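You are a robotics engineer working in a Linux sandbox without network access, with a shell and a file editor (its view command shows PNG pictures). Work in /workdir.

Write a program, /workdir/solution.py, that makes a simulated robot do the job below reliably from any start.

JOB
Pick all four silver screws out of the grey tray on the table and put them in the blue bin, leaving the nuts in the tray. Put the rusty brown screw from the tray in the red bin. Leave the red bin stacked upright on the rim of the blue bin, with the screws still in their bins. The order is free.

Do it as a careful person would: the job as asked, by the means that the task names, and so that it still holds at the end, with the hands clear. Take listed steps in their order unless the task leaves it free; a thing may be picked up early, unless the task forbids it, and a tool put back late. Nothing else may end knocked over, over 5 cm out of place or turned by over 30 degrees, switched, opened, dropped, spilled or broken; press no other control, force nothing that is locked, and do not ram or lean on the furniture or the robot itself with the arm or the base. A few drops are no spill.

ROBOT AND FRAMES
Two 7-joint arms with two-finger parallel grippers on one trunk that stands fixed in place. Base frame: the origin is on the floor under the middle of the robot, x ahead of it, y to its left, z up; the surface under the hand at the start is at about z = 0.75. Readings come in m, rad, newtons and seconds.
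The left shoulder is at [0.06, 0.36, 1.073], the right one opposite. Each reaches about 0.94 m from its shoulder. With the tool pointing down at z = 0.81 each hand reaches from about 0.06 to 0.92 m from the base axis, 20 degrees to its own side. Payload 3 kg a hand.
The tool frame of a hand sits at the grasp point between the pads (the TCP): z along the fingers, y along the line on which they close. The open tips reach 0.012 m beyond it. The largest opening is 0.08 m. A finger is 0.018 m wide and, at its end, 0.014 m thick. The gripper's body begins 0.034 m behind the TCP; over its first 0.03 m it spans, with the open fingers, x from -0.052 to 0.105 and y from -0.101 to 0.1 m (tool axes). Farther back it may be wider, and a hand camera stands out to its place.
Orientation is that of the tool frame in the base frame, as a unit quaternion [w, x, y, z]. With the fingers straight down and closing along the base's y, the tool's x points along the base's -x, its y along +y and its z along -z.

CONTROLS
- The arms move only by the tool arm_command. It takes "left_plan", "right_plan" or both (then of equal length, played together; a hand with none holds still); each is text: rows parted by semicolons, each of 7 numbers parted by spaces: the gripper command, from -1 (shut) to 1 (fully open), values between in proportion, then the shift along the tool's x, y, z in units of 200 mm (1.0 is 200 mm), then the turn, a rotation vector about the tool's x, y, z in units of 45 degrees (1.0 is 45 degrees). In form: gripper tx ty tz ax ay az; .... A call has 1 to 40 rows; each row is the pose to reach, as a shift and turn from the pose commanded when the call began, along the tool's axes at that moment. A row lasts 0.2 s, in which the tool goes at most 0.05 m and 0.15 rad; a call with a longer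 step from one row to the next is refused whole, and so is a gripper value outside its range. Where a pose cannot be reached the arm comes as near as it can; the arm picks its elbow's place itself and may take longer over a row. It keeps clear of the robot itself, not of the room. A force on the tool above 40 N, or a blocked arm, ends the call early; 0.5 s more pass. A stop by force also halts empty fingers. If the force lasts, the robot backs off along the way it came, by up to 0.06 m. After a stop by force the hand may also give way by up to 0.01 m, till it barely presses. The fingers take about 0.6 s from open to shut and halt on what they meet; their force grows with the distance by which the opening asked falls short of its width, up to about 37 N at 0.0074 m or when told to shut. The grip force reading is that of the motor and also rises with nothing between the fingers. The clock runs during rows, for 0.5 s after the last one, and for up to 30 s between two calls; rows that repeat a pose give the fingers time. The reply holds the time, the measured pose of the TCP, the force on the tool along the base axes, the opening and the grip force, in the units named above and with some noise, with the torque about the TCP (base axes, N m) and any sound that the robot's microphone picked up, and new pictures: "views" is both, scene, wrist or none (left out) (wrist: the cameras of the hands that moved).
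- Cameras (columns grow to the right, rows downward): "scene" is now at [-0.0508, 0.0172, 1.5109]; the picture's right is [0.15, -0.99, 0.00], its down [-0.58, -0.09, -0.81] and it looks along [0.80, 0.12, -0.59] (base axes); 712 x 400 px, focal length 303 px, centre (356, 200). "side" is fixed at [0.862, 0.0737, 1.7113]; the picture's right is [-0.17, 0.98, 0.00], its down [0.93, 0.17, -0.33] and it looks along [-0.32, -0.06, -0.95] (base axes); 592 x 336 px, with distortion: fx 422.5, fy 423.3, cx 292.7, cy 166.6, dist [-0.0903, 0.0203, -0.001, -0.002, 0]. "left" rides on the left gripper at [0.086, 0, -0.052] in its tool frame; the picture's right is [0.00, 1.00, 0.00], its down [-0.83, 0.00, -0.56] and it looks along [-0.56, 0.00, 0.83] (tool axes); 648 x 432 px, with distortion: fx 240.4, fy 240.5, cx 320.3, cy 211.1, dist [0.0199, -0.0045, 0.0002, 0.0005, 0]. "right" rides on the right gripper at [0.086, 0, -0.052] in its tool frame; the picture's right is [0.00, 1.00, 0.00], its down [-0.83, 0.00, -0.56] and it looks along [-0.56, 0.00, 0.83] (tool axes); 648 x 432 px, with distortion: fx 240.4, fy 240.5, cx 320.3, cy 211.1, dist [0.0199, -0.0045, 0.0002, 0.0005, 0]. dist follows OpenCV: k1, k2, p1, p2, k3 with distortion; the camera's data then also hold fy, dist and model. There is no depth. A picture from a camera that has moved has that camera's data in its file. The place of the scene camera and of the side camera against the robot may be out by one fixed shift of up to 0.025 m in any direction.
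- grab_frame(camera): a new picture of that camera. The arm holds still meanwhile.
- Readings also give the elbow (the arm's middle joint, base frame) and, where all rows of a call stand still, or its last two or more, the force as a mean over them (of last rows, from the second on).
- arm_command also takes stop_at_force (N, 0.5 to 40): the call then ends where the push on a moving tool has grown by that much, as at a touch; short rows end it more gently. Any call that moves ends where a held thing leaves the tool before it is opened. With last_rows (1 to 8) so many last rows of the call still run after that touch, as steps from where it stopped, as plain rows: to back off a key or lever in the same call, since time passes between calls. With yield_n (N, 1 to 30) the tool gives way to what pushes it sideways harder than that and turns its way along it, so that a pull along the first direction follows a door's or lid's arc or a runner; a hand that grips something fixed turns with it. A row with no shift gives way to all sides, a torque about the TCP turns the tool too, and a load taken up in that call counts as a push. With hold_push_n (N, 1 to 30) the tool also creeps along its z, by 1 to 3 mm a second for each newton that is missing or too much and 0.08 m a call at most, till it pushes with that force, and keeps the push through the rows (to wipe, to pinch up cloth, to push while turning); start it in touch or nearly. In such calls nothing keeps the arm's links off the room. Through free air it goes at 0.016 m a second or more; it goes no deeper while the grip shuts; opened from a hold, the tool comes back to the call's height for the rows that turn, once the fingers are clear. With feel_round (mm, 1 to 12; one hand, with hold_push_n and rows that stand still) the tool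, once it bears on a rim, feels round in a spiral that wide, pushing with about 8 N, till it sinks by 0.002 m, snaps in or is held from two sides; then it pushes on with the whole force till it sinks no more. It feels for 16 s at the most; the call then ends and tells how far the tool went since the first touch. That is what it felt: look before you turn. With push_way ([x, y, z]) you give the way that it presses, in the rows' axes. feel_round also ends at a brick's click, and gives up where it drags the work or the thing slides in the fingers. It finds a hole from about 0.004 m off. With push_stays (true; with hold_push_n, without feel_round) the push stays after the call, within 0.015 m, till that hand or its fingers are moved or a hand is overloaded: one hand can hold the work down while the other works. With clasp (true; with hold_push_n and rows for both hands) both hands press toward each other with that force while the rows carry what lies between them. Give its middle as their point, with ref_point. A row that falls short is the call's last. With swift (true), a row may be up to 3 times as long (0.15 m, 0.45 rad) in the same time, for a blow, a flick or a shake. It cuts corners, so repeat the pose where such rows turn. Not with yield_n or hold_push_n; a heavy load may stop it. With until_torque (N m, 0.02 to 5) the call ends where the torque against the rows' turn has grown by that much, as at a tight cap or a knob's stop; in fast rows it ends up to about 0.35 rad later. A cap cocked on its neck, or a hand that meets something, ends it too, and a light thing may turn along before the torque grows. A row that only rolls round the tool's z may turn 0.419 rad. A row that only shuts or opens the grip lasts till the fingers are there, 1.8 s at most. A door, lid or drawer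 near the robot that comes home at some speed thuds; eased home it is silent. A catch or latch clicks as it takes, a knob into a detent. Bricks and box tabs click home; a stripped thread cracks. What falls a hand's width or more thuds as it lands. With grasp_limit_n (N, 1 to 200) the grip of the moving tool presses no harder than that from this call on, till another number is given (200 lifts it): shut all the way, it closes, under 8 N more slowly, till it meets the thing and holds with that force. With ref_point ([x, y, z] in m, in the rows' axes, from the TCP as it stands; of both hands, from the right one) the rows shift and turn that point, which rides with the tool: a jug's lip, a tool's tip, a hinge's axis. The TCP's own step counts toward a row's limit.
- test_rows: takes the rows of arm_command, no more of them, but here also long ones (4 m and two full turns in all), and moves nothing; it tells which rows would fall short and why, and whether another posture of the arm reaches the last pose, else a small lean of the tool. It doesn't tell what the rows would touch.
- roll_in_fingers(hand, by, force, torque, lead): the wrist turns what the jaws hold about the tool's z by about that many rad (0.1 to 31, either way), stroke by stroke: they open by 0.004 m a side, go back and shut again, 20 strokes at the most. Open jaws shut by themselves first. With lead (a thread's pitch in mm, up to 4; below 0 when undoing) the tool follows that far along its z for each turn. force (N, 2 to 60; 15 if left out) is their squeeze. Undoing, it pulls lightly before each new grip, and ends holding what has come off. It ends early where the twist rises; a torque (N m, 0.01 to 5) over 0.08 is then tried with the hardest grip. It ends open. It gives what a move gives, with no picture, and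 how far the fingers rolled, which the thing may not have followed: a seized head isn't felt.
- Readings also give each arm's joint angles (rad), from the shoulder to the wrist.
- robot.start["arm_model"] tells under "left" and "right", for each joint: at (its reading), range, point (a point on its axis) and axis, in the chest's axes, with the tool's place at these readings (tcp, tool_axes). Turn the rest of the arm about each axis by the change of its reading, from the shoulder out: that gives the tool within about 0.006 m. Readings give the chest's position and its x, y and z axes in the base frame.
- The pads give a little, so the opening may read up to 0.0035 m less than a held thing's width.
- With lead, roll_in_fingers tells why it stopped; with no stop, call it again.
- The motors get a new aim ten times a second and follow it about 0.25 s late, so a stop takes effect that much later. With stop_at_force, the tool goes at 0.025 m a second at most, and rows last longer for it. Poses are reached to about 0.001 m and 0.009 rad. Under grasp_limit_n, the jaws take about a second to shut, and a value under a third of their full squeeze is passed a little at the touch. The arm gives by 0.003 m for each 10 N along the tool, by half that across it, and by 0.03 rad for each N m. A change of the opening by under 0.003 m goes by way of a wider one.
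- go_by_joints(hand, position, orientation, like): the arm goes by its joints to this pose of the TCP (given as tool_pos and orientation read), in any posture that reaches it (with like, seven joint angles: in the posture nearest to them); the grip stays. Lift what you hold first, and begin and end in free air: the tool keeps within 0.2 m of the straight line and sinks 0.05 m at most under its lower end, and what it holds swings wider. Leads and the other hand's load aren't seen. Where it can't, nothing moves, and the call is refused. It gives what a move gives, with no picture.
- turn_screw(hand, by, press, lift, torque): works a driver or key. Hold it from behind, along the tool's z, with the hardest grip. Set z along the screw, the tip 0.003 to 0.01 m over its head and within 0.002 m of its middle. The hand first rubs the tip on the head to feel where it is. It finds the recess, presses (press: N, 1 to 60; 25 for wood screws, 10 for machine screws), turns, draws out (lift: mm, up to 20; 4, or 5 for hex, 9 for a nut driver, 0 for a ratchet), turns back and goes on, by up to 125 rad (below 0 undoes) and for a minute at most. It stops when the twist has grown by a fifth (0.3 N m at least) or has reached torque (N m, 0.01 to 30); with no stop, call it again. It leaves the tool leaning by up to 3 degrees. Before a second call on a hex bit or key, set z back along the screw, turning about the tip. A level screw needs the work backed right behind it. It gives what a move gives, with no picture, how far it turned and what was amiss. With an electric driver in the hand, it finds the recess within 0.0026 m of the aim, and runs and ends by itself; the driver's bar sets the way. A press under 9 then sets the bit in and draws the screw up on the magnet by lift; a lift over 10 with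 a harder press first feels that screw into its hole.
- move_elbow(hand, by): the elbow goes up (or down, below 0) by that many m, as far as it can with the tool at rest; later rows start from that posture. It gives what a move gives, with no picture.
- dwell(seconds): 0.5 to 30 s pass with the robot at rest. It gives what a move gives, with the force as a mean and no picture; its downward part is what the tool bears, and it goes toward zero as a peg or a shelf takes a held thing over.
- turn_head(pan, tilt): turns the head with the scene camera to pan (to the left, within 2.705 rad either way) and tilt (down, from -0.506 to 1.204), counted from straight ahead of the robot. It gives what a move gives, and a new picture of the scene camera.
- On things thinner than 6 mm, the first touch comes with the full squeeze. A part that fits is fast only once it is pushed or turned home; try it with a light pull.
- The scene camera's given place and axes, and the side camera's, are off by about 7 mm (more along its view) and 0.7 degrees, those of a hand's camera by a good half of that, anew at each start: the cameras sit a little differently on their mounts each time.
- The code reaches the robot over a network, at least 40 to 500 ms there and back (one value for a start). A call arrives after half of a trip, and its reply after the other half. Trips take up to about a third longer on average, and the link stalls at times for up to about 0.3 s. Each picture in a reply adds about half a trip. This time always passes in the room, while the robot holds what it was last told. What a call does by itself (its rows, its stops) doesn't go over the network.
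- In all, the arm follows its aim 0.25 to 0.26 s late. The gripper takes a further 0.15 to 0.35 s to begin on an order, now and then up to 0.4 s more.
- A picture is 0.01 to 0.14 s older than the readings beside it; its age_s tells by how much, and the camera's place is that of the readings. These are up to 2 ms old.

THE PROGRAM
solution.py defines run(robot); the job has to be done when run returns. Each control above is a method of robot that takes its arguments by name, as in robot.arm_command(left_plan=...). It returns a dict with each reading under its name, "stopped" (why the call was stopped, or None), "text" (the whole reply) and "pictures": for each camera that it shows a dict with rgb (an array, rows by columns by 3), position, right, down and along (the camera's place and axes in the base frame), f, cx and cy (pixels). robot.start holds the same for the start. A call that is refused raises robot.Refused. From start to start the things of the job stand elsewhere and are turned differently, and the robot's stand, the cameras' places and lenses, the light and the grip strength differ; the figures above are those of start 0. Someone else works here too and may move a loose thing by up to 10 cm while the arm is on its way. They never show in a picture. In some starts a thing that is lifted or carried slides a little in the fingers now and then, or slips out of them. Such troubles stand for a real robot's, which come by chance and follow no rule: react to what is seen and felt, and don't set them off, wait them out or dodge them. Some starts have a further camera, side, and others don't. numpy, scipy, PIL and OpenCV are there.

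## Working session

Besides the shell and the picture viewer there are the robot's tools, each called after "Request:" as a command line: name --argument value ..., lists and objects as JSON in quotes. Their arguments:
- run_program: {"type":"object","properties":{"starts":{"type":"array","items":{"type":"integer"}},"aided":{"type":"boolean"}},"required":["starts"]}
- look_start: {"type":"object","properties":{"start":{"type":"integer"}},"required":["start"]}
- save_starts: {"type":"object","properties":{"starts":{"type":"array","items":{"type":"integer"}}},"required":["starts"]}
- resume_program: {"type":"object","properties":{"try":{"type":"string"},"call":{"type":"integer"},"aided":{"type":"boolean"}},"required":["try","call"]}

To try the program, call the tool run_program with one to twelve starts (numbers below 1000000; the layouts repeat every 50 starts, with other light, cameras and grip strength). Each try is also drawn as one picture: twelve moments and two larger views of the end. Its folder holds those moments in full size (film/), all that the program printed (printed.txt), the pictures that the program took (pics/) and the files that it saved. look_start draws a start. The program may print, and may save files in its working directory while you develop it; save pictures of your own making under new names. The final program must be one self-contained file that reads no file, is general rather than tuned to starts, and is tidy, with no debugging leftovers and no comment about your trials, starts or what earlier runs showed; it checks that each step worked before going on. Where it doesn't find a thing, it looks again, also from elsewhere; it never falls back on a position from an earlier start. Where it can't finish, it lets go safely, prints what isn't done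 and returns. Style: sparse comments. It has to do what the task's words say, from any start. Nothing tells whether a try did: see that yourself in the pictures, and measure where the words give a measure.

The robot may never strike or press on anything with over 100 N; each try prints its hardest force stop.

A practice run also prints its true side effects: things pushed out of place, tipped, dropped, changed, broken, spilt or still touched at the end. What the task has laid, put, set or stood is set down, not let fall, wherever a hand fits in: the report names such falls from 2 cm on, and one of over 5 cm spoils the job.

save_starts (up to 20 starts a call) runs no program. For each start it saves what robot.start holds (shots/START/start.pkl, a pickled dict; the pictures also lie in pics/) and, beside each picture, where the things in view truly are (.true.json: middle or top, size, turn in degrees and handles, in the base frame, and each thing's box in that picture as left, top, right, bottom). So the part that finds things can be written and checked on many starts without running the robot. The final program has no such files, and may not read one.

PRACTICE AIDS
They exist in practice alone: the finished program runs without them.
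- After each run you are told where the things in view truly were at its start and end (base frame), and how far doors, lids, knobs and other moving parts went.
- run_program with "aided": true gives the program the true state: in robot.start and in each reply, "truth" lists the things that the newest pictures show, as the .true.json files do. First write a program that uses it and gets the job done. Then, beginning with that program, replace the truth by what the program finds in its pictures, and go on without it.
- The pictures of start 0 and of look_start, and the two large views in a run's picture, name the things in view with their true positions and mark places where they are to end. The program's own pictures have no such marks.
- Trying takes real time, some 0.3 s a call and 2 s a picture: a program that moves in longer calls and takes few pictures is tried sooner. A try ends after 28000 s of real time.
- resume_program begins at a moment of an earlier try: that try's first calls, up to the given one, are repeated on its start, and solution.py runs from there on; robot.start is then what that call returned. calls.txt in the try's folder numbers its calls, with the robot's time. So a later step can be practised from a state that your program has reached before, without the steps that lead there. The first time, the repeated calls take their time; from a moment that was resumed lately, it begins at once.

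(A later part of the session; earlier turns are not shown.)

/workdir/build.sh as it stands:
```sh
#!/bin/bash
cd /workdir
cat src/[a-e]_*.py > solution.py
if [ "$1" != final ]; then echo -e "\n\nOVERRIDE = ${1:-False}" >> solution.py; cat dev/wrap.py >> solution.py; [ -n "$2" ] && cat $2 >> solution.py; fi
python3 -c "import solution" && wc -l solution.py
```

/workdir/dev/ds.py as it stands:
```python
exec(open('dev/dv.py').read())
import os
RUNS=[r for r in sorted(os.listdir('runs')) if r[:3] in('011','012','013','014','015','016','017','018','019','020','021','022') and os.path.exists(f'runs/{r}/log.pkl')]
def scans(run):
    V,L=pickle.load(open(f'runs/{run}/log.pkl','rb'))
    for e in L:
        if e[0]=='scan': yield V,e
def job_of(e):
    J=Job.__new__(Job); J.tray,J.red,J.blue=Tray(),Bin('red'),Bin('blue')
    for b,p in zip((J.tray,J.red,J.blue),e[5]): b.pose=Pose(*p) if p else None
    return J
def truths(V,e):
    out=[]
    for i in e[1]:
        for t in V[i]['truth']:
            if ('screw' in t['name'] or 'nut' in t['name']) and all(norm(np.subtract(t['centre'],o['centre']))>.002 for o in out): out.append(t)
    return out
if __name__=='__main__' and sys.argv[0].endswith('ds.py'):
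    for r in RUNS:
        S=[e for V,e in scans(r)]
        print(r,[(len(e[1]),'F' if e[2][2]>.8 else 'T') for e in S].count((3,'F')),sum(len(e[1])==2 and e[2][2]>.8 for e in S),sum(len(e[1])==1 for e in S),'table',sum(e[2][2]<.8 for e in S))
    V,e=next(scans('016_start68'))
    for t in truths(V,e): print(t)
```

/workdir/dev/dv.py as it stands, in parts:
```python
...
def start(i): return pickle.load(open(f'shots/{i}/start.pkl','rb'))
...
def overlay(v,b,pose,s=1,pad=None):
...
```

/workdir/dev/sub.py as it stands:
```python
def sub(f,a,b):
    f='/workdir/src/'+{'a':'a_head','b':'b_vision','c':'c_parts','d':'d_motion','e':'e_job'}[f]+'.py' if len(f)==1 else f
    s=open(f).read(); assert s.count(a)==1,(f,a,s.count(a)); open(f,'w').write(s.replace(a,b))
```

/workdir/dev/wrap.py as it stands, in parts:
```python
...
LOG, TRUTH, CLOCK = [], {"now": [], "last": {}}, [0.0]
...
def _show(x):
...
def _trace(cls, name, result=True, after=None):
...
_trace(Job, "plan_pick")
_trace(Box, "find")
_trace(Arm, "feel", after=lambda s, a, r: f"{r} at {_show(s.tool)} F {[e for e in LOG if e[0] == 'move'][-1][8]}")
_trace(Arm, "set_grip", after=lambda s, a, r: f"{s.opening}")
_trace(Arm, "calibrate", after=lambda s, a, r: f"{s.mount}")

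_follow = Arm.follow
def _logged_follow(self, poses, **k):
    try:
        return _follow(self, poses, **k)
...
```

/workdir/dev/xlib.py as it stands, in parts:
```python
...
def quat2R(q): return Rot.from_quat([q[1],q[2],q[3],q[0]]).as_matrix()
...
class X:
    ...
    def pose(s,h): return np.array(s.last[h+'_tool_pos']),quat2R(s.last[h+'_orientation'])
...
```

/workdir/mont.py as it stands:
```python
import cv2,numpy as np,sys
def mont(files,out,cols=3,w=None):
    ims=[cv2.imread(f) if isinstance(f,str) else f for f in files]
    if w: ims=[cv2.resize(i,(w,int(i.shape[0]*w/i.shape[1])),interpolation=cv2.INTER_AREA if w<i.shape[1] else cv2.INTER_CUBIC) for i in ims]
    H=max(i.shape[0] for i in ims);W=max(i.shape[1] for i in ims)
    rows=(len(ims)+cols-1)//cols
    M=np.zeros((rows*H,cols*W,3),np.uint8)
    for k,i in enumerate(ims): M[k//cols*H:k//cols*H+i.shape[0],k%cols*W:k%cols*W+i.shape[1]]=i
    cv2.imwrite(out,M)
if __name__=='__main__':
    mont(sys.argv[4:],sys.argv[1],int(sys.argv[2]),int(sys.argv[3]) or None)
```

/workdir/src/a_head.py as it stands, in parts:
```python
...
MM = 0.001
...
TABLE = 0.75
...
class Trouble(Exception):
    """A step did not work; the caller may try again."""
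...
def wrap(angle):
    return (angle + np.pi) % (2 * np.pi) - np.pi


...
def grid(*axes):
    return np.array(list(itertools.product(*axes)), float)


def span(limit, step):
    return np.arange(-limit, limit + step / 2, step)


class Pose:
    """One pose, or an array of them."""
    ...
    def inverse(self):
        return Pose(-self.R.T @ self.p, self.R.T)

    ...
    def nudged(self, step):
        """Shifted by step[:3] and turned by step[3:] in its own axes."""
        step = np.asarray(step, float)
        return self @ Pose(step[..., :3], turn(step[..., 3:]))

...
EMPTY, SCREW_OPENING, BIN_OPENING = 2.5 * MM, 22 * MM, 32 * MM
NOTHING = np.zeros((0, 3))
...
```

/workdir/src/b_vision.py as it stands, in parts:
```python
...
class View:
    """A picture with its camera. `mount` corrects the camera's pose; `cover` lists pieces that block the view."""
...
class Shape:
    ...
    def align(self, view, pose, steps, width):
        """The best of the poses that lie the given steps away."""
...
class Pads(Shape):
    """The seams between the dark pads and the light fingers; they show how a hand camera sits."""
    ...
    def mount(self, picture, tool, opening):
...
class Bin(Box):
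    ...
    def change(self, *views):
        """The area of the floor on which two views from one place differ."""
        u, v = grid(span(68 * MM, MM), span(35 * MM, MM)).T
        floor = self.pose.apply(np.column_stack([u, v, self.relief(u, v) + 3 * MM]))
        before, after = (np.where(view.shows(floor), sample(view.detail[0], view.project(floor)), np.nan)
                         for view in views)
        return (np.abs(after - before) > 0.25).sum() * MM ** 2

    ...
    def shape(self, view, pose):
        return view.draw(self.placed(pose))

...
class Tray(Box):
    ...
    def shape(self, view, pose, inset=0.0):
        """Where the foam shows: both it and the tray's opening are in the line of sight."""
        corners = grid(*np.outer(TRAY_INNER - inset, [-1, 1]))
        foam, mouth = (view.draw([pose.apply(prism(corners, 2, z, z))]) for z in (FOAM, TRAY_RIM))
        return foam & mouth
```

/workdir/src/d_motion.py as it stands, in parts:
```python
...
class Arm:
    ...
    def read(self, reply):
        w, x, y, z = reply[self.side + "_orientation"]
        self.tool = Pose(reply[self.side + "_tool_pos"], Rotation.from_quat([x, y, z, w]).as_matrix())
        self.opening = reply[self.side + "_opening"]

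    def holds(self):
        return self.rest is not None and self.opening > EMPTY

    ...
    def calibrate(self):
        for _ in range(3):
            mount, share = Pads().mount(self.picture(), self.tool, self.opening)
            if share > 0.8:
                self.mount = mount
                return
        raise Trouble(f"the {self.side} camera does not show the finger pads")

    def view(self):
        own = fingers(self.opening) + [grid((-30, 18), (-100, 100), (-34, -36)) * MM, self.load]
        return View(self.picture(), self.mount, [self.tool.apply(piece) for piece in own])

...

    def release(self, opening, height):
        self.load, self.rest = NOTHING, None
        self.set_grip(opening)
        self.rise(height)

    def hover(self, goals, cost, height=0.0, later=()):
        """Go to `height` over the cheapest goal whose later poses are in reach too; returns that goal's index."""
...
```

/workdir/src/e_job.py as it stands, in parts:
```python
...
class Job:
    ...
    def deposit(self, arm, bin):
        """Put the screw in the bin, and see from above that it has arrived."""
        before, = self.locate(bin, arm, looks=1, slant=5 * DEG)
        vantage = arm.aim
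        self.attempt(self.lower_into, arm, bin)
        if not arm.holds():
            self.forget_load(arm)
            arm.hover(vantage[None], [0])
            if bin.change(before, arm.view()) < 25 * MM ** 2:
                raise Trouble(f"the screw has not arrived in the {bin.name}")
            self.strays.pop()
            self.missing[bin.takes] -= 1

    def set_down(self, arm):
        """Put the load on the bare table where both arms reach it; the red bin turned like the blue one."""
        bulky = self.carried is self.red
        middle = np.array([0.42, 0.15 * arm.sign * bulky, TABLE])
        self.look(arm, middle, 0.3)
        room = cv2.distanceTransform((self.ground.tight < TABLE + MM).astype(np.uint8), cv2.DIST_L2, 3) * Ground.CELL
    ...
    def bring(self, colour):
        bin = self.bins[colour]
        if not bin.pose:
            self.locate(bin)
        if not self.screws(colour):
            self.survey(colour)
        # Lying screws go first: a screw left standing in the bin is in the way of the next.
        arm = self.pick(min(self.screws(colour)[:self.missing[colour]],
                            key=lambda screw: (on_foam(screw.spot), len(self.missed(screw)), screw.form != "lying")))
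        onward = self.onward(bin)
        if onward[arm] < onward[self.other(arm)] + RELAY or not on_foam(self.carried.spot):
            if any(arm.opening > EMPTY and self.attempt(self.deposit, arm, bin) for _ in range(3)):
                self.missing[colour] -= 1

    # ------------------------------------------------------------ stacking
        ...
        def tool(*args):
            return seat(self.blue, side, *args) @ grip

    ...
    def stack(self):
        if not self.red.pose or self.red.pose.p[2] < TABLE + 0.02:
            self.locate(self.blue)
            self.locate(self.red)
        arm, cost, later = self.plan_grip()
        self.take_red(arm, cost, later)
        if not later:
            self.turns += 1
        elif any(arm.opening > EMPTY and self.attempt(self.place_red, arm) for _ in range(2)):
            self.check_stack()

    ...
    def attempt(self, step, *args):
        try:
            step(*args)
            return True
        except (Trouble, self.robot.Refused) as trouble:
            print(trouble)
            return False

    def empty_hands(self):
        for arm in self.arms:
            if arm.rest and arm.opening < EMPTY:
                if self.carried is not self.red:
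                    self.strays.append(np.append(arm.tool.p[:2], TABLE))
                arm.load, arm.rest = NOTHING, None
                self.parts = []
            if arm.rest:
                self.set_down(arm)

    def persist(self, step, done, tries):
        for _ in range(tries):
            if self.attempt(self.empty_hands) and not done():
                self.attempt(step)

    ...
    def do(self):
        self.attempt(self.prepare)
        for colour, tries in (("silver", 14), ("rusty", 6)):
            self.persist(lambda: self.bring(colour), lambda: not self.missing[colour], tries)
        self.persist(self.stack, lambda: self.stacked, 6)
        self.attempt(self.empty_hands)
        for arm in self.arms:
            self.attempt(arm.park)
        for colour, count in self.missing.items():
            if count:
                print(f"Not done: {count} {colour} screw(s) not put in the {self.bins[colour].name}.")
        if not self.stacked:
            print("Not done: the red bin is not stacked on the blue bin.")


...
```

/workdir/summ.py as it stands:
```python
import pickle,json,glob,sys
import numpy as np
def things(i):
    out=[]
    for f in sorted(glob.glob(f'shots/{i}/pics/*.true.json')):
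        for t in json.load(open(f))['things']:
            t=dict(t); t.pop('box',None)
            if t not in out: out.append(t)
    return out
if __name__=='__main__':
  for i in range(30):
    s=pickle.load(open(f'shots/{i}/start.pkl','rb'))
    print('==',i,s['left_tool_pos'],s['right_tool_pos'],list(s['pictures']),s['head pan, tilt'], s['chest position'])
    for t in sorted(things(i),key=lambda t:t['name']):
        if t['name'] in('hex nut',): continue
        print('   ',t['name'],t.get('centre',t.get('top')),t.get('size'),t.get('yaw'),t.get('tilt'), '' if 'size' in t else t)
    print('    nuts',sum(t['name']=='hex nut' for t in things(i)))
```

```bash
cd /workdir && python3 - <<'E'
import sys; sys.path.insert(0,'dev')
from sub import sub
sub('e','''        if not arm.holds():
            self.forget_load(arm)
            arm.hover(vantage[None], [0])
            if bin.change(before, arm.view()) < 25 * MM ** 2:
                raise Trouble(f"the screw has not arrived in the {bin.name}")
            self.strays.pop()
            self.missing[bin.takes] -= 1
''','''        if not arm.holds():
            spot = arm.tool.p
            arm.unload()
            self.attempt(arm.hover, vantage[None], [0])
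            if bin.change(before, arm.view()) < 25 * MM ** 2:
                self.lose_screw(spot)
                raise Trouble(f"the screw has not arrived in the {bin.name}")
            self.missing[self.carried.colour] -= 1

    def lose_screw(self, point):
        self.strays.append(np.append(point[:2], TABLE))
        self.parts = []
''')
sub('e','''            if any(arm.opening > EMPTY and self.attempt(self.deposit, arm, bin) for _ in range(3)):
                self.missing[colour] -= 1
''','''            for _ in range(3):
                if arm.holds():
                    self.attempt(self.deposit, arm, bin)
''')
sub('e','''        elif any(arm.opening > EMPTY and self''','''        elif any(arm.holds() and self''')
sub('e','''            if arm.rest and arm.opening < EMPTY:
                if self.carried is not self.red:
                    self.strays.append(np.append(arm.tool.p[:2], TABLE))
                arm.load, arm.rest = NOTHING, None
                self.parts = []
            if arm.rest:
                self.set_down(arm)
''','''            if arm.holds():
                self.set_down(arm)
            elif arm.rest:
                arm.unload()
                if self.carried is not self.red:
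                    self.lose_screw(arm.tool.p)
''')
sub('d','''    def release(self, opening, height):
        self.load, self.rest = NOTHING, None
''','''    def unload(self):
        self.load, self.rest = NOTHING, None

    def release(self, opening, height):
        self.unload()
''')
sub('e','''(("silver", 14), ("rusty", 6))''','''(("silver", 16), ("rusty", 8))''')
sub('dev/wrap.py','''_trace(Box, "find")''','''_trace(Box, "find")
_change = Bin.change
def _logged_change(self, *views):
    r = _change(self, *views)
    LOG.append(("change", self.name, [v.index for v in views], (self.pose.p, self.pose.R)))
    print(f"    change {_show(views)} {r / MM ** 2:.0f}")
    return r
Bin.change = _logged_change''')
E
grep -n "survey()" dev/*.py src/*.py; ./build.sh False && python3 dev/t16.py 0 9 021 | tail -3
```

```text
dev/x2.py:5:    self.survey()
1497 solution.py
     false 0 []
survey 52 true [('021_start10', 'l', 0.77), ('022_start6', 'l', 0.78), ('021_start10', 'l', 0.78)] err 2.0 
     false 0 []
```

```bash
cd /workdir && python3 - <<'E'
import sys; sys.path.insert(0,'dev')
from sub import sub
sub('e','''    def persist(self, step, done, tries):
''','''    def persist(self, step, done, tries):
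        self.fruitless = []
''')
E
./build.sh False
```

```text
1498 solution.py
```

Request:
run_program --starts '[103,110,112,114]' --aided true

```text
start 103: the program ran to its end; ended at 11942 s after 6642 calls; force stops 0; side effects: none; picture: runs/024_start103/film.png
truly, at the start (base frame, m): button head screw middle [0.781, -0.04, 0.826], turned -90.0 degrees; blue parts bin middle [0.858, 0.184, 0.787], turned -28.0 degrees; button head screw middle [0.769, -0.16, 0.819], turned -90.0 degrees; button head screw middle [0.841, -0.16, 0.826], turned -90.0 degrees; button head screw middle [0.889, -0.16, 0.819], turned -90.0 degrees; rusty screw middle [0.769, -0.1, 0.819], turned -90.0 degrees; red parts bin middle [0.656, 0.265, 0.787], turned 99.0 degrees; blue bin's stacking rim top [0.859, 0.185, 0.819], turned -28.0 degrees; pick-up magnet middle [0.63, 0.51, 0.783], turned -90.0 degrees; grey tray middle [0.831, -0.1, 0.809], turned -90.0 degrees
truly, at the end (base frame, m): button head screw middle [0.781, -0.04, 0.826], turned -90.0 degrees; blue parts bin middle [0.856, 0.185, 0.787], turned -28.0 degrees; button head screw middle [0.769, -0.16, 0.819], turned -90.0 degrees; button head screw middle [0.841, -0.16, 0.826], turned -90.0 degrees; button head screw middle [0.889, -0.16, 0.819], turned -90.0 degrees; rusty screw middle [0.769, -0.1, 0.819], turned -90.0 degrees; red parts bin middle [0.854, 0.183, 0.857], turned -28.0 degrees; blue bin's stacking rim top [0.857, 0.186, 0.819], turned -28.0 degrees; scale power key middle [0.522, -0.599, 0.784], slid to -0.0 (shut 0.0, open 0.002); scale tare key middle [0.522, -0.635, 0.784], slid to -0.0 (shut 0.0, open 0.002); gauge lifting knob middle [0.55, -0.865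, 0.919], slid to -0.0 (shut 0.0, open 0.025); scale part dial middle [0.531, -0.742, 0.793], turned to -45.0 degrees (shut -45.0, open 45.0); gauge power key middle [0.536, -0.865, 0.886], slid to -0.0 (shut 0.0, open 0.002); counting scale middle [0.62, -0.67, 0.782], turned -90.0 degrees; pick-up magnet middle [0.63, 0.51, 0.783], turned -90.0 degrees; tapped test plate middle [0.61, 0.69, 0.76], turned -90.0 degrees
truly, parts that move: scale power key slides from 0 (shut) to 2 (open) mm: -0 at the start, -0 to -0 on the way, -0 at the end; scale tare key slides from 0 (shut) to 2 (open) mm: -0 at the start, -0 to -0 on the way, -0 at the end; gauge lifting knob slides from 0 (shut) to 25 (open) mm: -0 at the start, -0 to -0 on the way, -0 at the end; scale part dial turns from -45 (shut) to 45 (open) degrees: -45 at the start, -45 to -45 on the way, -45 at the end; top right small parts cabinet drawer slides from 0 (shut) to 125 (open) mm: 0 at the start, 0 to 0 on the way, 0 at the end; middle right small parts cabinet drawer slides from 0 (shut) to 125 (open) mm: 0 at the start, 0 to 0 on the way, 0 at the end; top third small parts cabinet drawer slides from 0 (shut) to 125 (open) mm: 0 at the start, 0 to 0 on the way, 0 at the end; bottom right small parts cabinet drawer slides from 0 (shut) to 125 (open) mm: 0 at the start, 0 to 0 on the way, 0 at the end
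nd|the tray was not found|the tray was not found|the tray was not found|the tray was not found|the tray was not found|the tray was not found|the tray was not found|the tray was not found|the tray was not found|the tray was not found|the tray was not found|the tray was not found|check [ 0.7 -0.1 -0.3  0.5 -0.2 -0.1] 0|Not done: 4 silver screw(s) not put in t|Not done: 1 rusty screw(s) not put in th
cpu 787 views 1512

start 110: the program ran to its end; ended at 541 s after 273 calls; force stops 0; side effects: none; picture: runs/024_start110/film.png
truly, at the start (base frame, m): button head screw middle [0.7, 0.066, 0.826], turned -90.0 degrees; blue parts bin middle [0.652, 0.351, 0.787], turned 123.0 degrees; button head screw middle [0.688, -0.054, 0.819], turned -90.0 degrees; button head screw middle [0.76, -0.054, 0.826], turned -90.0 degrees; button head screw middle [0.808, -0.054, 0.819], turned -90.0 degrees; rusty screw middle [0.688, 0.006, 0.819], turned -90.0 degrees; red parts bin middle [0.377, 0.046, 0.787], turned -30.0 degrees; blue bin's stacking rim top [0.651, 0.351, 0.819], turned 123.0 degrees; grey tray middle [0.75, 0.006, 0.809], turned -90.0 degrees; hex nut middle [0.785, 0.019, 0.817], turned -71.0 degrees; foam insert middle [0.75, 0.006, 0.784], turned -90.0 degrees; hex nut middle [0.802, 0.021, 0.817], turned -48.0 degrees; hex nut middle [0.776, 0.038, 0.817], turned -105.0 degrees; hex nut middle [0.807, 0.032, 0.817], turned -85.0 degrees; hex nut middle [0.798, 0.063, 0.817], turned -62.0 degrees; hex nut middle [0.827, 0.047, 0.82], turned -139.0 degrees
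truly, at the end (base frame, m): blue parts bin middle [0.651, 0.353, 0.787], turned 123.0 degrees; red parts bin middle [0.653, 0.355, 0.857], turned 123.0 degrees; blue bin's stacking rim top [0.65, 0.352, 0.819], turned 123.0 degrees; scale power key middle [0.472, -0.599, 0.784], slid to -0.0 (shut 0.0, open 0.002); scale tare key middle [0.472, -0.635, 0.784], slid to -0.0 (shut 0.0, open 0.002); gauge lifting knob middle [0.5, -0.865, 0.919], slid to -0.0 (shut 0.0, open 0.025); scale part dial middle [0.481, -0.742, 0.793], turned to -45.0 degrees (shut -45.0, open 45.0); counting scale middle [0.57, -0.67, 0.782], turned -90.0 degrees; pick-up magnet middle [0.58, 0.51, 0.783], turned -90.0 degrees; tapped test plate middle [0.56, 0.69, 0.76], turned -90.0 degrees
truly, parts that move: scale power key slides from 0 (shut) to 2 (open) mm: -0 at the start, -0 to -0 on the way, -0 at the end; scale tare key slides from 0 (shut) to 2 (open) mm: -0 at the start, -0 to -0 on the way, -0 at the end; gauge lifting knob slides from 0 (shut) to 25 (open) mm: -0 at the start, -0 to -0 on the way, -0 at the end; scale part dial turns from -45 (shut) to 45 (open) degrees: -45 at the start, -45 to -45 on the way, -45 at the end; top right small parts cabinet drawer slides from 0 (shut) to 125 (open) mm: 0 at the start, 0 to 0 on the way, 0 at the end; middle right small parts cabinet drawer slides from 0 (shut) to 125 (open) mm: 0 at the start, 0 to 0 on the way, 0 at the end; top third small parts cabinet drawer slides from 0 (shut) to 125 (open) mm: 0 at the start, 0 to 0 on the way, 0 at the end; middle third small parts cabinet drawer slides from 0 (shut) to 125 (open) mm: 0 at the start, 0 to 0 on the way, 0 at the end
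check [ 1.2  1.2 -0.1 -0.3 -0.   0.4] 0
cpu 25 views 50

start 112: the program ran to its end; ended at 568 s after 289 calls; force stops 0; side effects: none; picture: runs/024_start112/film.png
truly, at the start (base frame, m): button head screw middle [0.7, -0.119, 0.826], turned -90.0 degrees; blue parts bin middle [0.695, 0.185, 0.787], turned 35.0 degrees; button head screw middle [0.688, -0.239, 0.819], turned -90.0 degrees; button head screw middle [0.76, -0.239, 0.826], turned -90.0 degrees; button head screw middle [0.808, -0.239, 0.819], turned -90.0 degrees; rusty screw middle [0.688, -0.179, 0.819], turned -90.0 degrees; red parts bin middle [0.391, 0.113, 0.787], turned 2.0 degrees; blue bin's stacking rim top [0.694, 0.186, 0.819], turned 35.0 degrees; scale power key middle [0.472, -0.499, 0.784], slid to -0.0 (shut 0.0, open 0.002); scale tare key middle [0.472, -0.535, 0.784], slid to -0.0 (shut 0.0, open 0.002); counting scale middle [0.57, -0.57, 0.782], turned -90.0 degrees; grey tray middle [0.75, -0.179, 0.809], turned -90.0 degrees; foam insert middle [0.75, -0.179, 0.784], turned -90.0 degrees; hex nut middle [0.785, -0.166, 0.817], turned -71.0 degrees; hex nut middle [0.776, -0.147, 0.817], turned -105.0 degrees; hex nut middle [0.802, -0.164, 0.817], turned -48.0 degrees
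truly, at the end (base frame, m): button head screw middle [0.724, 0.184, 0.761], turned -150.0 degrees; blue parts bin middle [0.698, 0.187, 0.787], turned 35.0 degrees; button head screw middle [0.732, 0.171, 0.757], turned -47.0 degrees; button head screw middle [0.712, 0.15, 0.757], turned 119.0 degrees; button head screw middle [0.72, 0.194, 0.757], turned -35.0 degrees; rusty screw middle [0.701, 0.167, 0.827], turned 115.0 degrees; red parts bin middle [0.699, 0.186, 0.857], turned 35.0 degrees; blue bin's stacking rim top [0.697, 0.188, 0.819], turned 35.0 degrees; gauge lifting knob middle [0.5, -0.765, 0.919], slid to -0.0 (shut 0.0, open 0.025); gauge power key middle [0.485, -0.765, 0.886], slid to -0.0 (shut 0.0, open 0.002); scale tare key middle [0.472, -0.535, 0.784], slid to -0.0 (shut 0.0, open 0.002); scale part dial middle [0.481, -0.642, 0.793], turned to -45.0 degrees (shut -45.0, open 45.0); scale power key middle [0.472, -0.499, 0.784], slid to -0.0 (shut 0.0, open 0.002); counting scale middle [0.57, -0.57, 0.782], turned -90.0 degrees; thickness gauge middle [0.525, -0.765, 0.842], turned -90.0 degrees; pick-up magnet middle [0.58, 0.61, 0.783], turned -90.0 degrees
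truly, parts that move: scale power key slides from 0 (shut) to 2 (open) mm: -0 at the start, -0 to -0 on the way, -0 at the end; scale tare key slides from 0 (shut) to 2 (open) mm: -0 at the start, -0 to -0 on the way, -0 at the end; gauge lifting knob slides from 0 (shut) to 25 (open) mm: -0 at the start, -0 to -0 on the way, -0 at the end; scale part dial turns from -45 (shut) to 45 (open) degrees: -45 at the start, -45 to -45 on the way, -45 at the end; top right small parts cabinet drawer slides from 0 (shut) to 125 (open) mm: 0 at the start, 0 to 0 on the way, 0 at the end; middle right small parts cabinet drawer slides from 0 (shut) to 125 (open) mm: 0 at the start, 0 to 0 on the way, 0 at the end; bottom right small parts cabinet drawer slides from 0 (shut) to 125 (open) mm: 0 at the start, 0 to 0 on the way, 0 at the end; gauge power key slides from 0 (shut) to 2 (open) mm: -0 at the start, -0 to -0 on the way, -0 at the end
check [-0.8  0.1 -0.9 -0.   0.3 -0.1] 0
cpu 28 views 53

start 114: the program ran to its end; ended at 760 s after 396 calls; force stops 0; side effects: button head screw was let fall 3 cm into its place; button head screw was let fall 4 cm into its place; picture: runs/024_start114/film.png
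truly, at the start (base frame, m): button head screw middle [0.7, -0.096, 0.826], turned -90.0 degrees; blue parts bin middle [0.89, 0.123, 0.787], turned 32.0 degrees; button head screw middle [0.688, -0.216, 0.819], turned -90.0 degrees; button head screw middle [0.76, -0.216, 0.826], turned -90.0 degrees; button head screw middle [0.808, -0.216, 0.819], turned -90.0 degrees; rusty screw middle [0.688, -0.156, 0.819], turned -90.0 degrees; red parts bin middle [0.314, 0.09, 0.787], turned -166.0 degrees; blue bin's stacking rim top [0.889, 0.124, 0.819], turned 32.0 degrees; hex nut middle [0.805, -0.084, 0.817], turned -39.0 degrees; hex nut middle [0.798, -0.099, 0.817], turned -62.0 degrees; hex nut middle [0.776, -0.124, 0.817], turned -105.0 degrees; scale power key middle [0.472, -0.549, 0.784], slid to -0.0 (shut 0.0, open 0.002)
truly, at the end (base frame, m): blue parts bin middle [0.888, 0.122, 0.787], turned 32.0 degrees; button head screw middle [0.847, 0.154, 0.757], turned -100.0 degrees; button head screw middle [0.875, 0.167, 0.757], turned 85.0 degrees; rusty screw middle [0.911, 0.08, 0.827], turned -61.0 degrees; red parts bin middle [0.891, 0.118, 0.857], turned 32.0 degrees; blue bin's stacking rim top [0.887, 0.123, 0.819], turned 32.0 degrees; gauge lifting knob middle [0.5, -0.815, 0.919], slid to -0.0 (shut 0.0, open 0.025); scale power key middle [0.472, -0.549, 0.784], slid to -0.0 (shut 0.0, open 0.002); scale tare key middle [0.472, -0.585, 0.784], slid to -0.0 (shut 0.0, open 0.002); scale part dial middle [0.481, -0.692, 0.793], turned to -45.0 degrees (shut -45.0, open 45.0); counting scale middle [0.57, -0.62, 0.782], turned -90.0 degrees; pick-up magnet middle [0.58, 0.56, 0.783], turned -90.0 degrees; thickness gauge middle [0.525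, -0.815, 0.842], turned -90.0 degrees; tapped test plate middle [0.56, 0.74, 0.76], turned -90.0 degrees
truly, parts that move: scale power key slides from 0 (shut) to 2 (open) mm: -0 at the start, -0 to -0 on the way, -0 at the end; gauge lifting knob slides from 0 (shut) to 25 (open) mm: -0 at the start, -0 to -0 on the way, -0 at the end; scale tare key slides from 0 (shut) to 2 (open) mm: -0 at the start, -0 to -0 on the way, -0 at the end; scale part dial turns from -45 (shut) to 45 (open) degrees: -45 at the start, -45 to -45 on the way, -45 at the end; top right small parts cabinet drawer slides from 0 (shut) to 125 (open) mm: 0 at the start, 0 to 0 on the way, 0 at the end; middle right small parts cabinet drawer slides from 0 (shut) to 125 (open) mm: 0 at the start, 0 to 0 on the way, 0 at the end; top third small parts cabinet drawer slides from 0 (shut) to 125 (open) mm: 0 at the start, 0 to 0 on the way, 0 at the end; bottom right small parts cabinet drawer slides from 0 (shut) to 125 (open) mm: 0 at the start, 0 to 0 on the way, 0 at the end
check [ 2.7  0.8 -0.6  0.6 -0.  -0.4] 0
cpu 31 views 64
```

```bash
cd /workdir; ls -la runs/024_start103/log.pkl; du -sh runs/024_start103; df -h . | tail -1; head -40 runs/024_start103/trace.txt | cut -c1-170; grep -h "change" runs/024_*/trace.txt | awk '{printf "%s ", $NF}'
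```

```text
-rw-r--r-- 1 agent agent 641297371 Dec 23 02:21 runs/024_start103/log.pkl
1.2G	runs/024_start103
/dev/vda        252G  5.8G   76G   8% /
    calibrate left () -> [-0.0039  0.0031  0.0026  0.0013  0.0005 -0.0013]
the right camera does not show the finger pads
    find blue bin ((v5), [0.8799 0.1677 0.75  ] yaw -120.0 p/r -0.0/0.0) -> ([0.8606 0.1826 0.75  ] yaw -117.9 p/r -0.0/0.0, 0.9944)
    find blue bin ((v5, v6), [0.8606 0.1826 0.75  ] yaw -117.9 p/r -0.0/0.0) -> ([0.8598 0.1825 0.75  ] yaw -117.8 p/r -0.0/0.0, 0.9459)
[32s] survey (silver)
    find tray ((v8), [ 0.8531 -0.1318  0.75  ] yaw 0.0 p/r -0.0/0.0) -> ([ 0.8235 -0.0908  0.75  ] yaw -0.5 p/r -0.0/0.0, 0.7292)
    find tray ((v8, v9), [ 0.8235 -0.0908  0.75  ] yaw -0.5 p/r -0.0/0.0) -> ([ 0.8195 -0.1048  0.75  ] yaw -0.3 p/r -0.0/0.0, 0.7164)
    find tray ((v8, v9, v10), [ 0.8195 -0.1048  0.75  ] yaw -0.3 p/r -0.0/0.0) -> ([ 0.8203 -0.0908  0.75  ] yaw 0.1 p/r -0.0/0.0, 0.5881)
    find tray ((v10), [ 0.8203 -0.0908  0.75  ] yaw 0.1 p/r -0.0/0.0) -> ([ 0.8239 -0.0916  0.75  ] yaw -0.3 p/r -0.0/0.0, 0.7182)
    find tray ((v11), [ 0.8239 -0.0916  0.75  ] yaw -0.3 p/r -0.0/0.0) -> ([ 0.8218 -0.0894  0.75  ] yaw -0.2 p/r -0.0/0.0, 0.7282)
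    find tray ((v11, v12), [ 0.8218 -0.0894  0.75  ] yaw -0.2 p/r -0.0/0.0) -> ([ 0.819  -0.1041  0.75  ] yaw -0.1 p/r -0.0/0.0, 0.7260)
    find tray ((v11, v12, v13), [ 0.819  -0.1041  0.75  ] yaw -0.1 p/r -0.0/0.0) -> ([ 0.8183 -0.1057  0.75  ] yaw -0.1 p/r -0.0/0.0, 0.5702)
    find tray ((v13), [ 0.8183 -0.1057  0.75  ] yaw -0.1 p/r -0.0/0.0) -> ([ 0.8153 -0.1081  0.75  ] yaw 0.1 p/r -0.0/0.0, 0.6716)
    find tray ((v15), [ 0.8582 -0.1452  0.75  ] yaw 0.0 p/r -0.0/0.0) -> ([ 0.8145 -0.1116  0.75  ] yaw -0.4 p/r -0.0/0.0, 0.5963)
    find tray ((v15), [ 0.8145 -0.1116  0.75  ] yaw -0.4 p/r -0.0/0.0) -> ([ 0.8145 -0.1116  0.75  ] yaw -0.4 p/r -0.0/0.0, 0.5963)
    find tray ((v16), [ 0.8145 -0.1116  0.75  ] yaw -0.4 p/r -0.0/0.0) -> ([ 0.8172 -0.1059  0.75  ] yaw -0.6 p/r -0.0/0.0, 0.7327)
    find tray ((v16, v17), [ 0.8172 -0.1059  0.75  ] yaw -0.6 p/r -0.0/0.0) -> ([ 0.7951 -0.1114  0.75  ] yaw 1.4 p/r -0.0/0.0, 0.4140)
    find tray ((v17), [ 0.7951 -0.1114  0.75  ] yaw 1.4 p/r -0.0/0.0) -> ([ 0.7938 -0.0928  0.75  ] yaw -0.2 p/r -0.0/0.0, 0.5165)
    find tray ((v19), [ 0.8456 -0.1254  0.75  ] yaw 0.0 p/r -0.0/0.0) -> ([ 0.8191 -0.1066  0.75  ] yaw -0.4 p/r -0.0/0.0, 0.7634)
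    find tray ((v19, v20), [ 0.8191 -0.1066  0.75  ] yaw -0.4 p/r -0.0/0.0) -> ([ 0.8199 -0.0893  0.75  ] yaw -0.1 p/r -0.0/0.0, 0.7105)
    find tray ((v19, v20, v21), [ 0.8199 -0.0893  0.75  ] yaw -0.1 p/r -0.0/0.0) -> ([ 0.8198 -0.09    0.75  ] yaw 0.1 p/r -0.0/0.0, 0.5694)
    find tray ((v21), [ 0.8198 -0.09    0.75  ] yaw 0.1 p/r -0.0/0.0) -> ([ 0.8416 -0.093   0.75  ] yaw -0.5 p/r -0.0/0.0, 0.6111)
    find tray ((v22), [ 0.8416 -0.093   0.75  ] yaw -0.5 p/r -0.0/0.0) -> ([ 0.8134 -0.1085  0.75  ] yaw -0.5 p/r -0.0/0.0, 0.5789)
    find tray ((v22), [ 0.8134 -0.1085  0.75  ] yaw -0.5 p/r -0.0/0.0) -> ([ 0.8134 -0.1086  0.75  ] yaw -0.6 p/r -0.0/0.0, 0.5965)
    find tray ((v24), [0.9936 0.0916 0.75  ] yaw -10.0 p/r -0.0/0.0) -> ([ 0.8798 -0.1486  0.75  ] yaw -90.2 p/r -0.0/0.0, 0.8056)
    find tray ((v24, v25), [ 0.8798 -0.1486  0.75  ] yaw -90.2 p/r -0.0/0.0) -> ([ 0.8287 -0.1057  0.75  ] yaw -0.3 p/r -0.0/0.0, 0.6111)
    find tray ((v24, v25, v26), [ 0.8287 -0.1057  0.75  ] yaw -0.3 p/r -0.0/0.0) -> ([ 0.8255 -0.0901  0.75  ] yaw -0.6 p/r -0.0/0.0, 0.3555)
    find tray ((v26), [ 0.8255 -0.0901  0.75  ] yaw -0.6 p/r -0.0/0.0) -> ([ 0.8201 -0.0886  0.75  ] yaw -0.0 p/r -0.0/0.0, 0.7320)
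    find tray ((v27), [ 0.8201 -0.0886  0.75  ] yaw -0.0 p/r -0.0/0.0) -> ([ 0.8187 -0.0872  0.75  ] yaw 0.0 p/r -0.0/0.0, 0.7576)
    find tray ((v27, v28), [ 0.8187 -0.0872  0.75  ] yaw 0.0 p/r -0.0/0.0) -> ([ 0.8084 -0.0401  0.75  ] yaw 89.3 p/r -0.0/0.0, 0.3186)
    find tray ((v28), [ 0.8084 -0.0401  0.75  ] yaw 89.3 p/r -0.0/0.0) -> ([ 0.8377 -0.112   0.75  ] yaw -0.7 p/r -0.0/0.0, 0.5635)
    find tray ((v29), [0.9926 0.0969 0.75  ] yaw -70.0 p/r -0.0/0.0) -> ([ 0.8807 -0.1492  0.75  ] yaw 89.8 p/r -0.0/0.0, 0.8028)
    find tray ((v29, v30), [ 0.8807 -0.1492  0.75  ] yaw 89.8 p/r -0.0/0.0) -> ([ 0.829  -0.1054  0.75  ] yaw -0.3 p/r -0.0/0.0, 0.5556)
    find tray ((v30), [ 0.829  -0.1054  0.75  ] yaw -0.3 p/r -0.0/0.0) -> ([ 0.8245 -0.1054  0.75  ] yaw -0.6 p/r -0.0/0.0, 0.7634)
    find tray ((v31), [ 0.8245 -0.1054  0.75  ] yaw -0.6 p/r -0.0/0.0) -> ([ 0.8187 -0.1052  0.75  ] yaw -0.7 p/r -0.0/0.0, 0.7041)
    find tray ((v31, v32), [ 0.8187 -0.1052  0.75  ] yaw -0.7 p/r -0.0/0.0) -> ([ 0.8184 -0.1113  0.75  ] yaw 0.9 p/r -0.0/0.0, 0.4456)
    find tray ((v32), [ 0.8184 -0.1113  0.75  ] yaw 0.9 p/r -0.0/0.0) -> ([ 0.8418 -0.1115  0.75  ] yaw 0.0 p/r -0.0/0.0, 0.7363)
    find tray ((v34), [ 0.8372 -0.1131  0.75  ] yaw 0.0 p/r -0.0/0.0) -> ([ 0.8204 -0.089   0.75  ] yaw -0.2 p/r -0.0/0.0, 0.7263)
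    find tray ((v34, v35), [ 0.8204 -0.089   0.75  ] yaw -0.2 p/r -0.0/0.0) -> ([ 0.8162 -0.1078  0.75  ] yaw -0.1 p/r -0.0/0.0, 0.5778)
    find tray ((v35), [ 0.8162 -0.1078  0.75  ] yaw -0.1 p/r -0.0/0.0) -> ([ 0.815  -0.1083  0.75  ] yaw 0.2 p/r -0.0/0.0, 0.7538)
420 449 272 210 250 170 181 489 452 250 154 226 162 511 321 
```

```bash
cd /workdir && ls runs/024_start103/pics | head -12 | tr '\n' ' '; rm runs/024_start103/log.pkl; cd runs/024_start103/pics && ls | awk -F_ '$1+0>120' | xargs rm; cd /workdir; ls shots | tr '\n' ' '
```

```text
000_left.json 000_left.png 000_right.json 000_right.png 000_scene.json 000_scene.png 000_side.json 000_side.png 001_left.json 001_left.png 002_right.json 002_right.png 0 1 10 11 12 13 14 15 16 17 18 19 2 20 21 22 23 24 25 26 27 28 29 3 4 5 6 7 8 9 
```

Request:
save_starts --starts '[103]'

```text
shots/103: start.pkl, pics/000_scene.true.json, pics/000_right.true.json, pics/000_left.true.json, pics/000_side.true.json
```

```bash
cd /workdir && cat > dev/t25.py <<'E'
exec(open('dev/dv.py').read())
ims=[]
for a in sys.argv[1:]:
    i,h=a.split(':'); s=start(int(i)); P=Pads(); tool=Pose(s[h+'_tool_pos'],quat2R(s[h+'_orientation']))
    m,share=P.mount(s['pictures'][h],tool,s[h+'_opening']); print(a,m*1000,share)
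    v=View(s['pictures'][h]); pose=v.pose@v.pose.nudged(m).inverse()@v.pose
    im=overlay(v,P,pose,4,30); ims.append(im)
w=max(i.shape[1] for i in ims)
cv2.imwrite('v/a.png',np.vstack([np.pad(i,((0,4),(0,w-i.shape[1]),(0,0))) for i in ims]))
E
python3 dev/t25.py 103:right 103:left 5:left
```

```text
103:right [ -3.6477  -0.3342 -13.9379  -4.5407   9.3181  21.9651] 0.825
103:left [-3.9746  3.0373  2.7331  0.9791  0.3292 -0.9974] 1.0
5:left [-1.9709  1.4547  3.6832 -3.5297 -4.0277 -2.0836] 1.0
```

View /workdir/v/a.png

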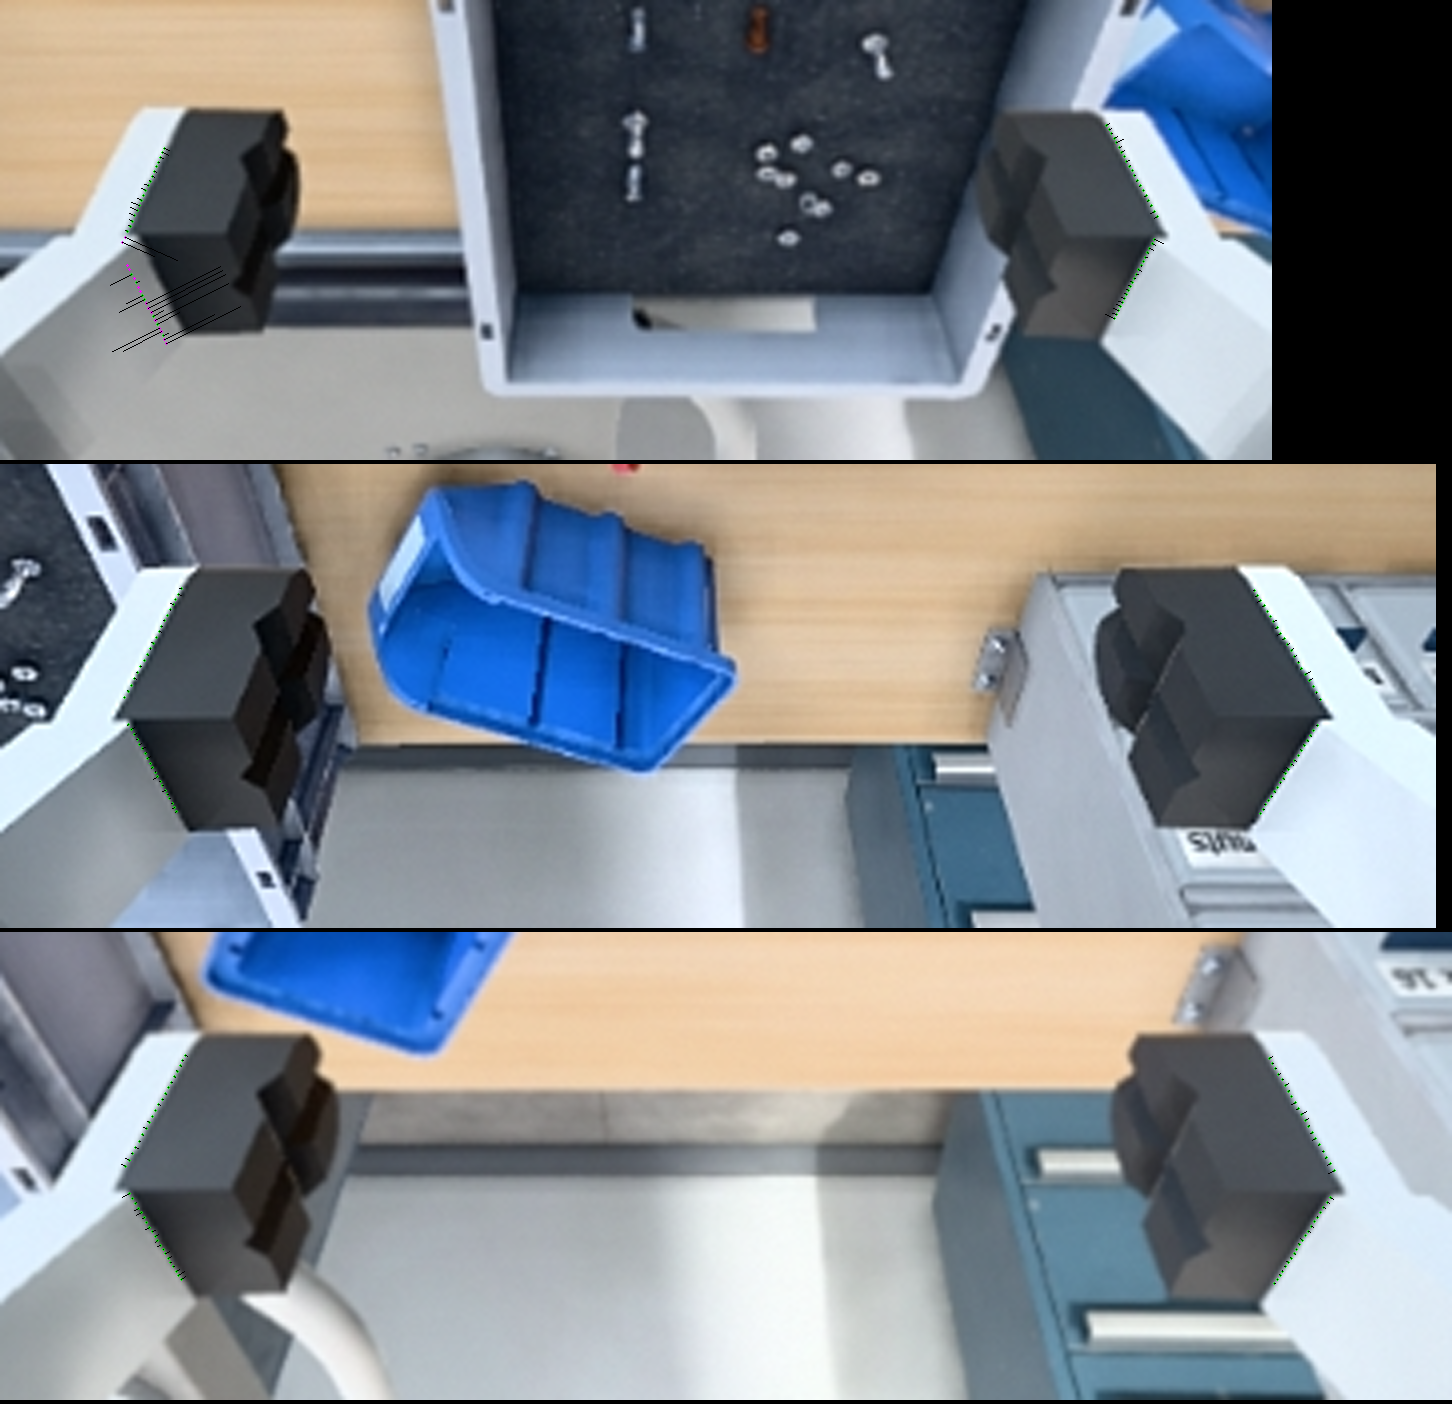

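Request:
save_starts --starts '[150,151,152,153,154,155,156,157,158,159,160,161,162,163,164,165,166,167,168,169]'

```text
shots/150: start.pkl, pics/000_scene.true.json, pics/000_right.true.json, pics/000_left.true.json, pics/000_side.true.json
shots/151: start.pkl, pics/000_scene.true.json, pics/000_right.true.json, pics/000_left.true.json, pics/000_side.true.json
shots/152: start.pkl, pics/000_scene.true.json, pics/000_right.true.json, pics/000_left.true.json, pics/000_side.true.json
shots/153: start.pkl, pics/000_scene.true.json, pics/000_right.true.json, pics/000_left.true.json, pics/000_side.true.json
shots/154: start.pkl, pics/000_scene.true.json, pics/000_right.true.json, pics/000_left.true.json, pics/000_side.true.json
shots/155: start.pkl, pics/000_scene.true.json, pics/000_right.true.json, pics/000_left.true.json, pics/000_side.true.json
shots/156: start.pkl, pics/000_scene.true.json, pics/000_right.true.json, pics/000_left.true.json, pics/000_side.true.json
shots/157: start.pkl, pics/000_scene.true.json, pics/000_right.true.json, pics/000_left.true.json, pics/000_side.true.json
shots/158: start.pkl, pics/000_scene.true.json, pics/000_right.true.json, pics/000_left.true.json, pics/000_side.true.json
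shots/159: start.pkl, pics/000_scene.true.json, pics/000_right.true.json, pics/000_left.true.json, pics/000_side.true.json
shots/160: start.pkl, pics/000_scene.true.json, pics/000_right.true.json, pics/000_left.true.json, pics/000_side.true.json
shots/161: start.pkl, pics/000_scene.true.json, pics/000_right.true.json, pics/000_left.true.json, pics/000_side.true.json
shots/162: start.pkl, pics/000_scene.true.json, pics/000_right.true.json, pics/000_left.true.json, pics/000_side.true.json
shots/163: start.pkl, pics/000_scene.true.json, pics/000_right.true.json, pics/000_left.true.json, pics/000_side.true.json
shots/164: start.pkl, pics/000_scene.true.json, pics/000_right.true.json, pics/000_left.true.json, pics/000_side.true.json
shots/165: start.pkl, pics/000_scene.true.json, pics/000_right.true.json, pics/000_left.true.json, pics/000_side.true.json
shots/166: start.pkl, pics/000_scene.true.json, pics/000_right.true.json, pics/000_left.true.json, pics/000_side.true.json
shots/167: start.pkl, pics/000_scene.true.json, pics/000_right.true.json, pics/000_left.true.json, pics/000_side.true.json
shots/168: start.pkl, pics/000_scene.true.json, pics/000_right.true.json, pics/000_left.true.json, pics/000_side.true.json
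shots/169: start.pkl, pics/000_scene.true.json, pics/000_right.true.json, pics/000_left.true.json, pics/000_side.true.json
```

Request:
save_starts --starts '[170,171,172,173,174,175,176,177,178,179,220,221,222,223,224,225,226,227,228,229]'

```text
shots/170: start.pkl, pics/000_scene.true.json, pics/000_right.true.json, pics/000_left.true.json, pics/000_side.true.json
shots/171: start.pkl, pics/000_scene.true.json, pics/000_right.true.json, pics/000_left.true.json, pics/000_side.true.json
shots/172: start.pkl, pics/000_scene.true.json, pics/000_right.true.json, pics/000_left.true.json, pics/000_side.true.json
shots/173: start.pkl, pics/000_scene.true.json, pics/000_right.true.json, pics/000_left.true.json, pics/000_side.true.json
shots/174: start.pkl, pics/000_scene.true.json, pics/000_right.true.json, pics/000_left.true.json, pics/000_side.true.json
shots/175: start.pkl, pics/000_scene.true.json, pics/000_right.true.json, pics/000_left.true.json, pics/000_side.true.json
shots/176: start.pkl, pics/000_scene.true.json, pics/000_right.true.json, pics/000_left.true.json, pics/000_side.true.json
shots/177: start.pkl, pics/000_scene.true.json, pics/000_right.true.json, pics/000_left.true.json, pics/000_side.true.json
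shots/178: start.pkl, pics/000_scene.true.json, pics/000_right.true.json, pics/000_left.true.json, pics/000_side.true.json
shots/179: start.pkl, pics/000_scene.true.json, pics/000_right.true.json, pics/000_left.true.json, pics/000_side.true.json
shots/220: start.pkl, pics/000_scene.true.json, pics/000_right.true.json, pics/000_left.true.json, pics/000_side.true.json
shots/221: start.pkl, pics/000_scene.true.json, pics/000_right.true.json, pics/000_left.true.json, pics/000_side.true.json
shots/222: start.pkl, pics/000_scene.true.json, pics/000_right.true.json, pics/000_left.true.json, pics/000_side.true.json
shots/223: start.pkl, pics/000_scene.true.json, pics/000_right.true.json, pics/000_left.true.json, pics/000_side.true.json
shots/224: start.pkl, pics/000_scene.true.json, pics/000_right.true.json, pics/000_left.true.json, pics/000_side.true.json
shots/225: start.pkl, pics/000_scene.true.json, pics/000_right.true.json, pics/000_left.true.json, pics/000_side.true.json
shots/226: start.pkl, pics/000_scene.true.json, pics/000_right.true.json, pics/000_left.true.json, pics/000_side.true.json
shots/227: start.pkl, pics/000_scene.true.json, pics/000_right.true.json, pics/000_left.true.json, pics/000_side.true.json
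shots/228: start.pkl, pics/000_scene.true.json, pics/000_right.true.json, pics/000_left.true.json, pics/000_side.true.json
shots/229: start.pkl, pics/000_scene.true.json, pics/000_right.true.json, pics/000_left.true.json, pics/000_side.true.json
```

```bash
cd /workdir && python3 - <<'E'
import sys; sys.path.insert(0,'dev')
from sub import sub
sub('b','''        shifts = span(12 * MM, 1.5 * MM)
        rough = self.align(view, view.pose, grid(shifts, shifts, shifts, [0], [0], [0]), 2.5)
''','''        across, along = span(15 * MM, 1.5 * MM), span(30 * MM, 1.5 * MM)
        rough = self.align(view, view.pose, grid(across, across, along, [0], [0], [0]), 2.5)
''')
E
cat > dev/t26.py <<'E'
exec(open('dev/dv.py').read())
import os
R=[];t=time.time()
for i in sorted(map(int,os.listdir('shots'))):
    s=start(i)
    for h in ('left','right'):
        m,share=Pads().mount(s['pictures'][h],Pose(s[h+'_tool_pos'],quat2R(s[h+'_orientation'])),s[h+'_opening'])
        R.append([*m*1000,share])
        if share<.97 or np.abs(m[:3]).max()>.009 or np.abs(m[3:]).max()>.011: print(i,h,(m*1000).round(1),share)
R=np.array(R); print(len(R),'mean',R.mean(0).round(2),'std',R.std(0).round(2),(time.time()-t)/len(R))
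E
python3 dev/t26.py
```

```text
1 left [  1.5  -0.2 -12.7  -0.7  -4.4 -14. ] 1.0
13 right [ 4.4 -2.4  9.1  3.3  3.  -0.7] 1.0
18 left [  0.7   5.5   4.8  -2.7  -2.3 -11. ] 1.0
21 right [ 2.8  3.8  9.2  0.9 -2.8 -8.3] 1.0
22 right [ 0.5  1.3  9.1 -2.8  2.9  2.7] 1.0
29 right [-0.7 -1.9 10.7 -1.1  0.4  0.6] 1.0
103 right [ -4.    1.  -15.2  -0.8  -0.8  -3.4] 1.0
150 right [-3.3 -0.8 10.1  1.   2.   3.5] 1.0
152 right [-1.7  5.  -9.6  0.6 -2.4 -7.6] 1.0
154 right [ 1.6 -3.7  9.2  1.2  0.1 -1.9] 1.0
160 left [  2.7  -1.3 -10.   -2.5   1.1   4. ] 1.0
162 left [  1.    1.5 -15.4  -0.5  -0.3   4.4] 1.0
167 left [-1.9 -1.5 -9.9  0.5 -5.2 -7. ] 1.0
169 right [-3.2 -0.6  9.3  4.6  0.7  1. ] 1.0
179 right [ -3.4   0.7   7.   -1.1  -2.5 -12.3] 1.0
221 left [ -2.3   2.6  -1.3  -2.5  -5.8 -11.1] 1.0
224 left [-3.6  3.1 11.9 -1.3  0.6  5.8] 1.0
229 left [ 1.7  4.   9.9 -0.7  0.6  5.4] 1.0
142 mean [-0.37  0.67  0.36 -0.21 -0.3  -0.45  1.  ] std [2.49 2.66 5.43 1.61 2.3  4.26 0.  ] 0.15086652359492342
```

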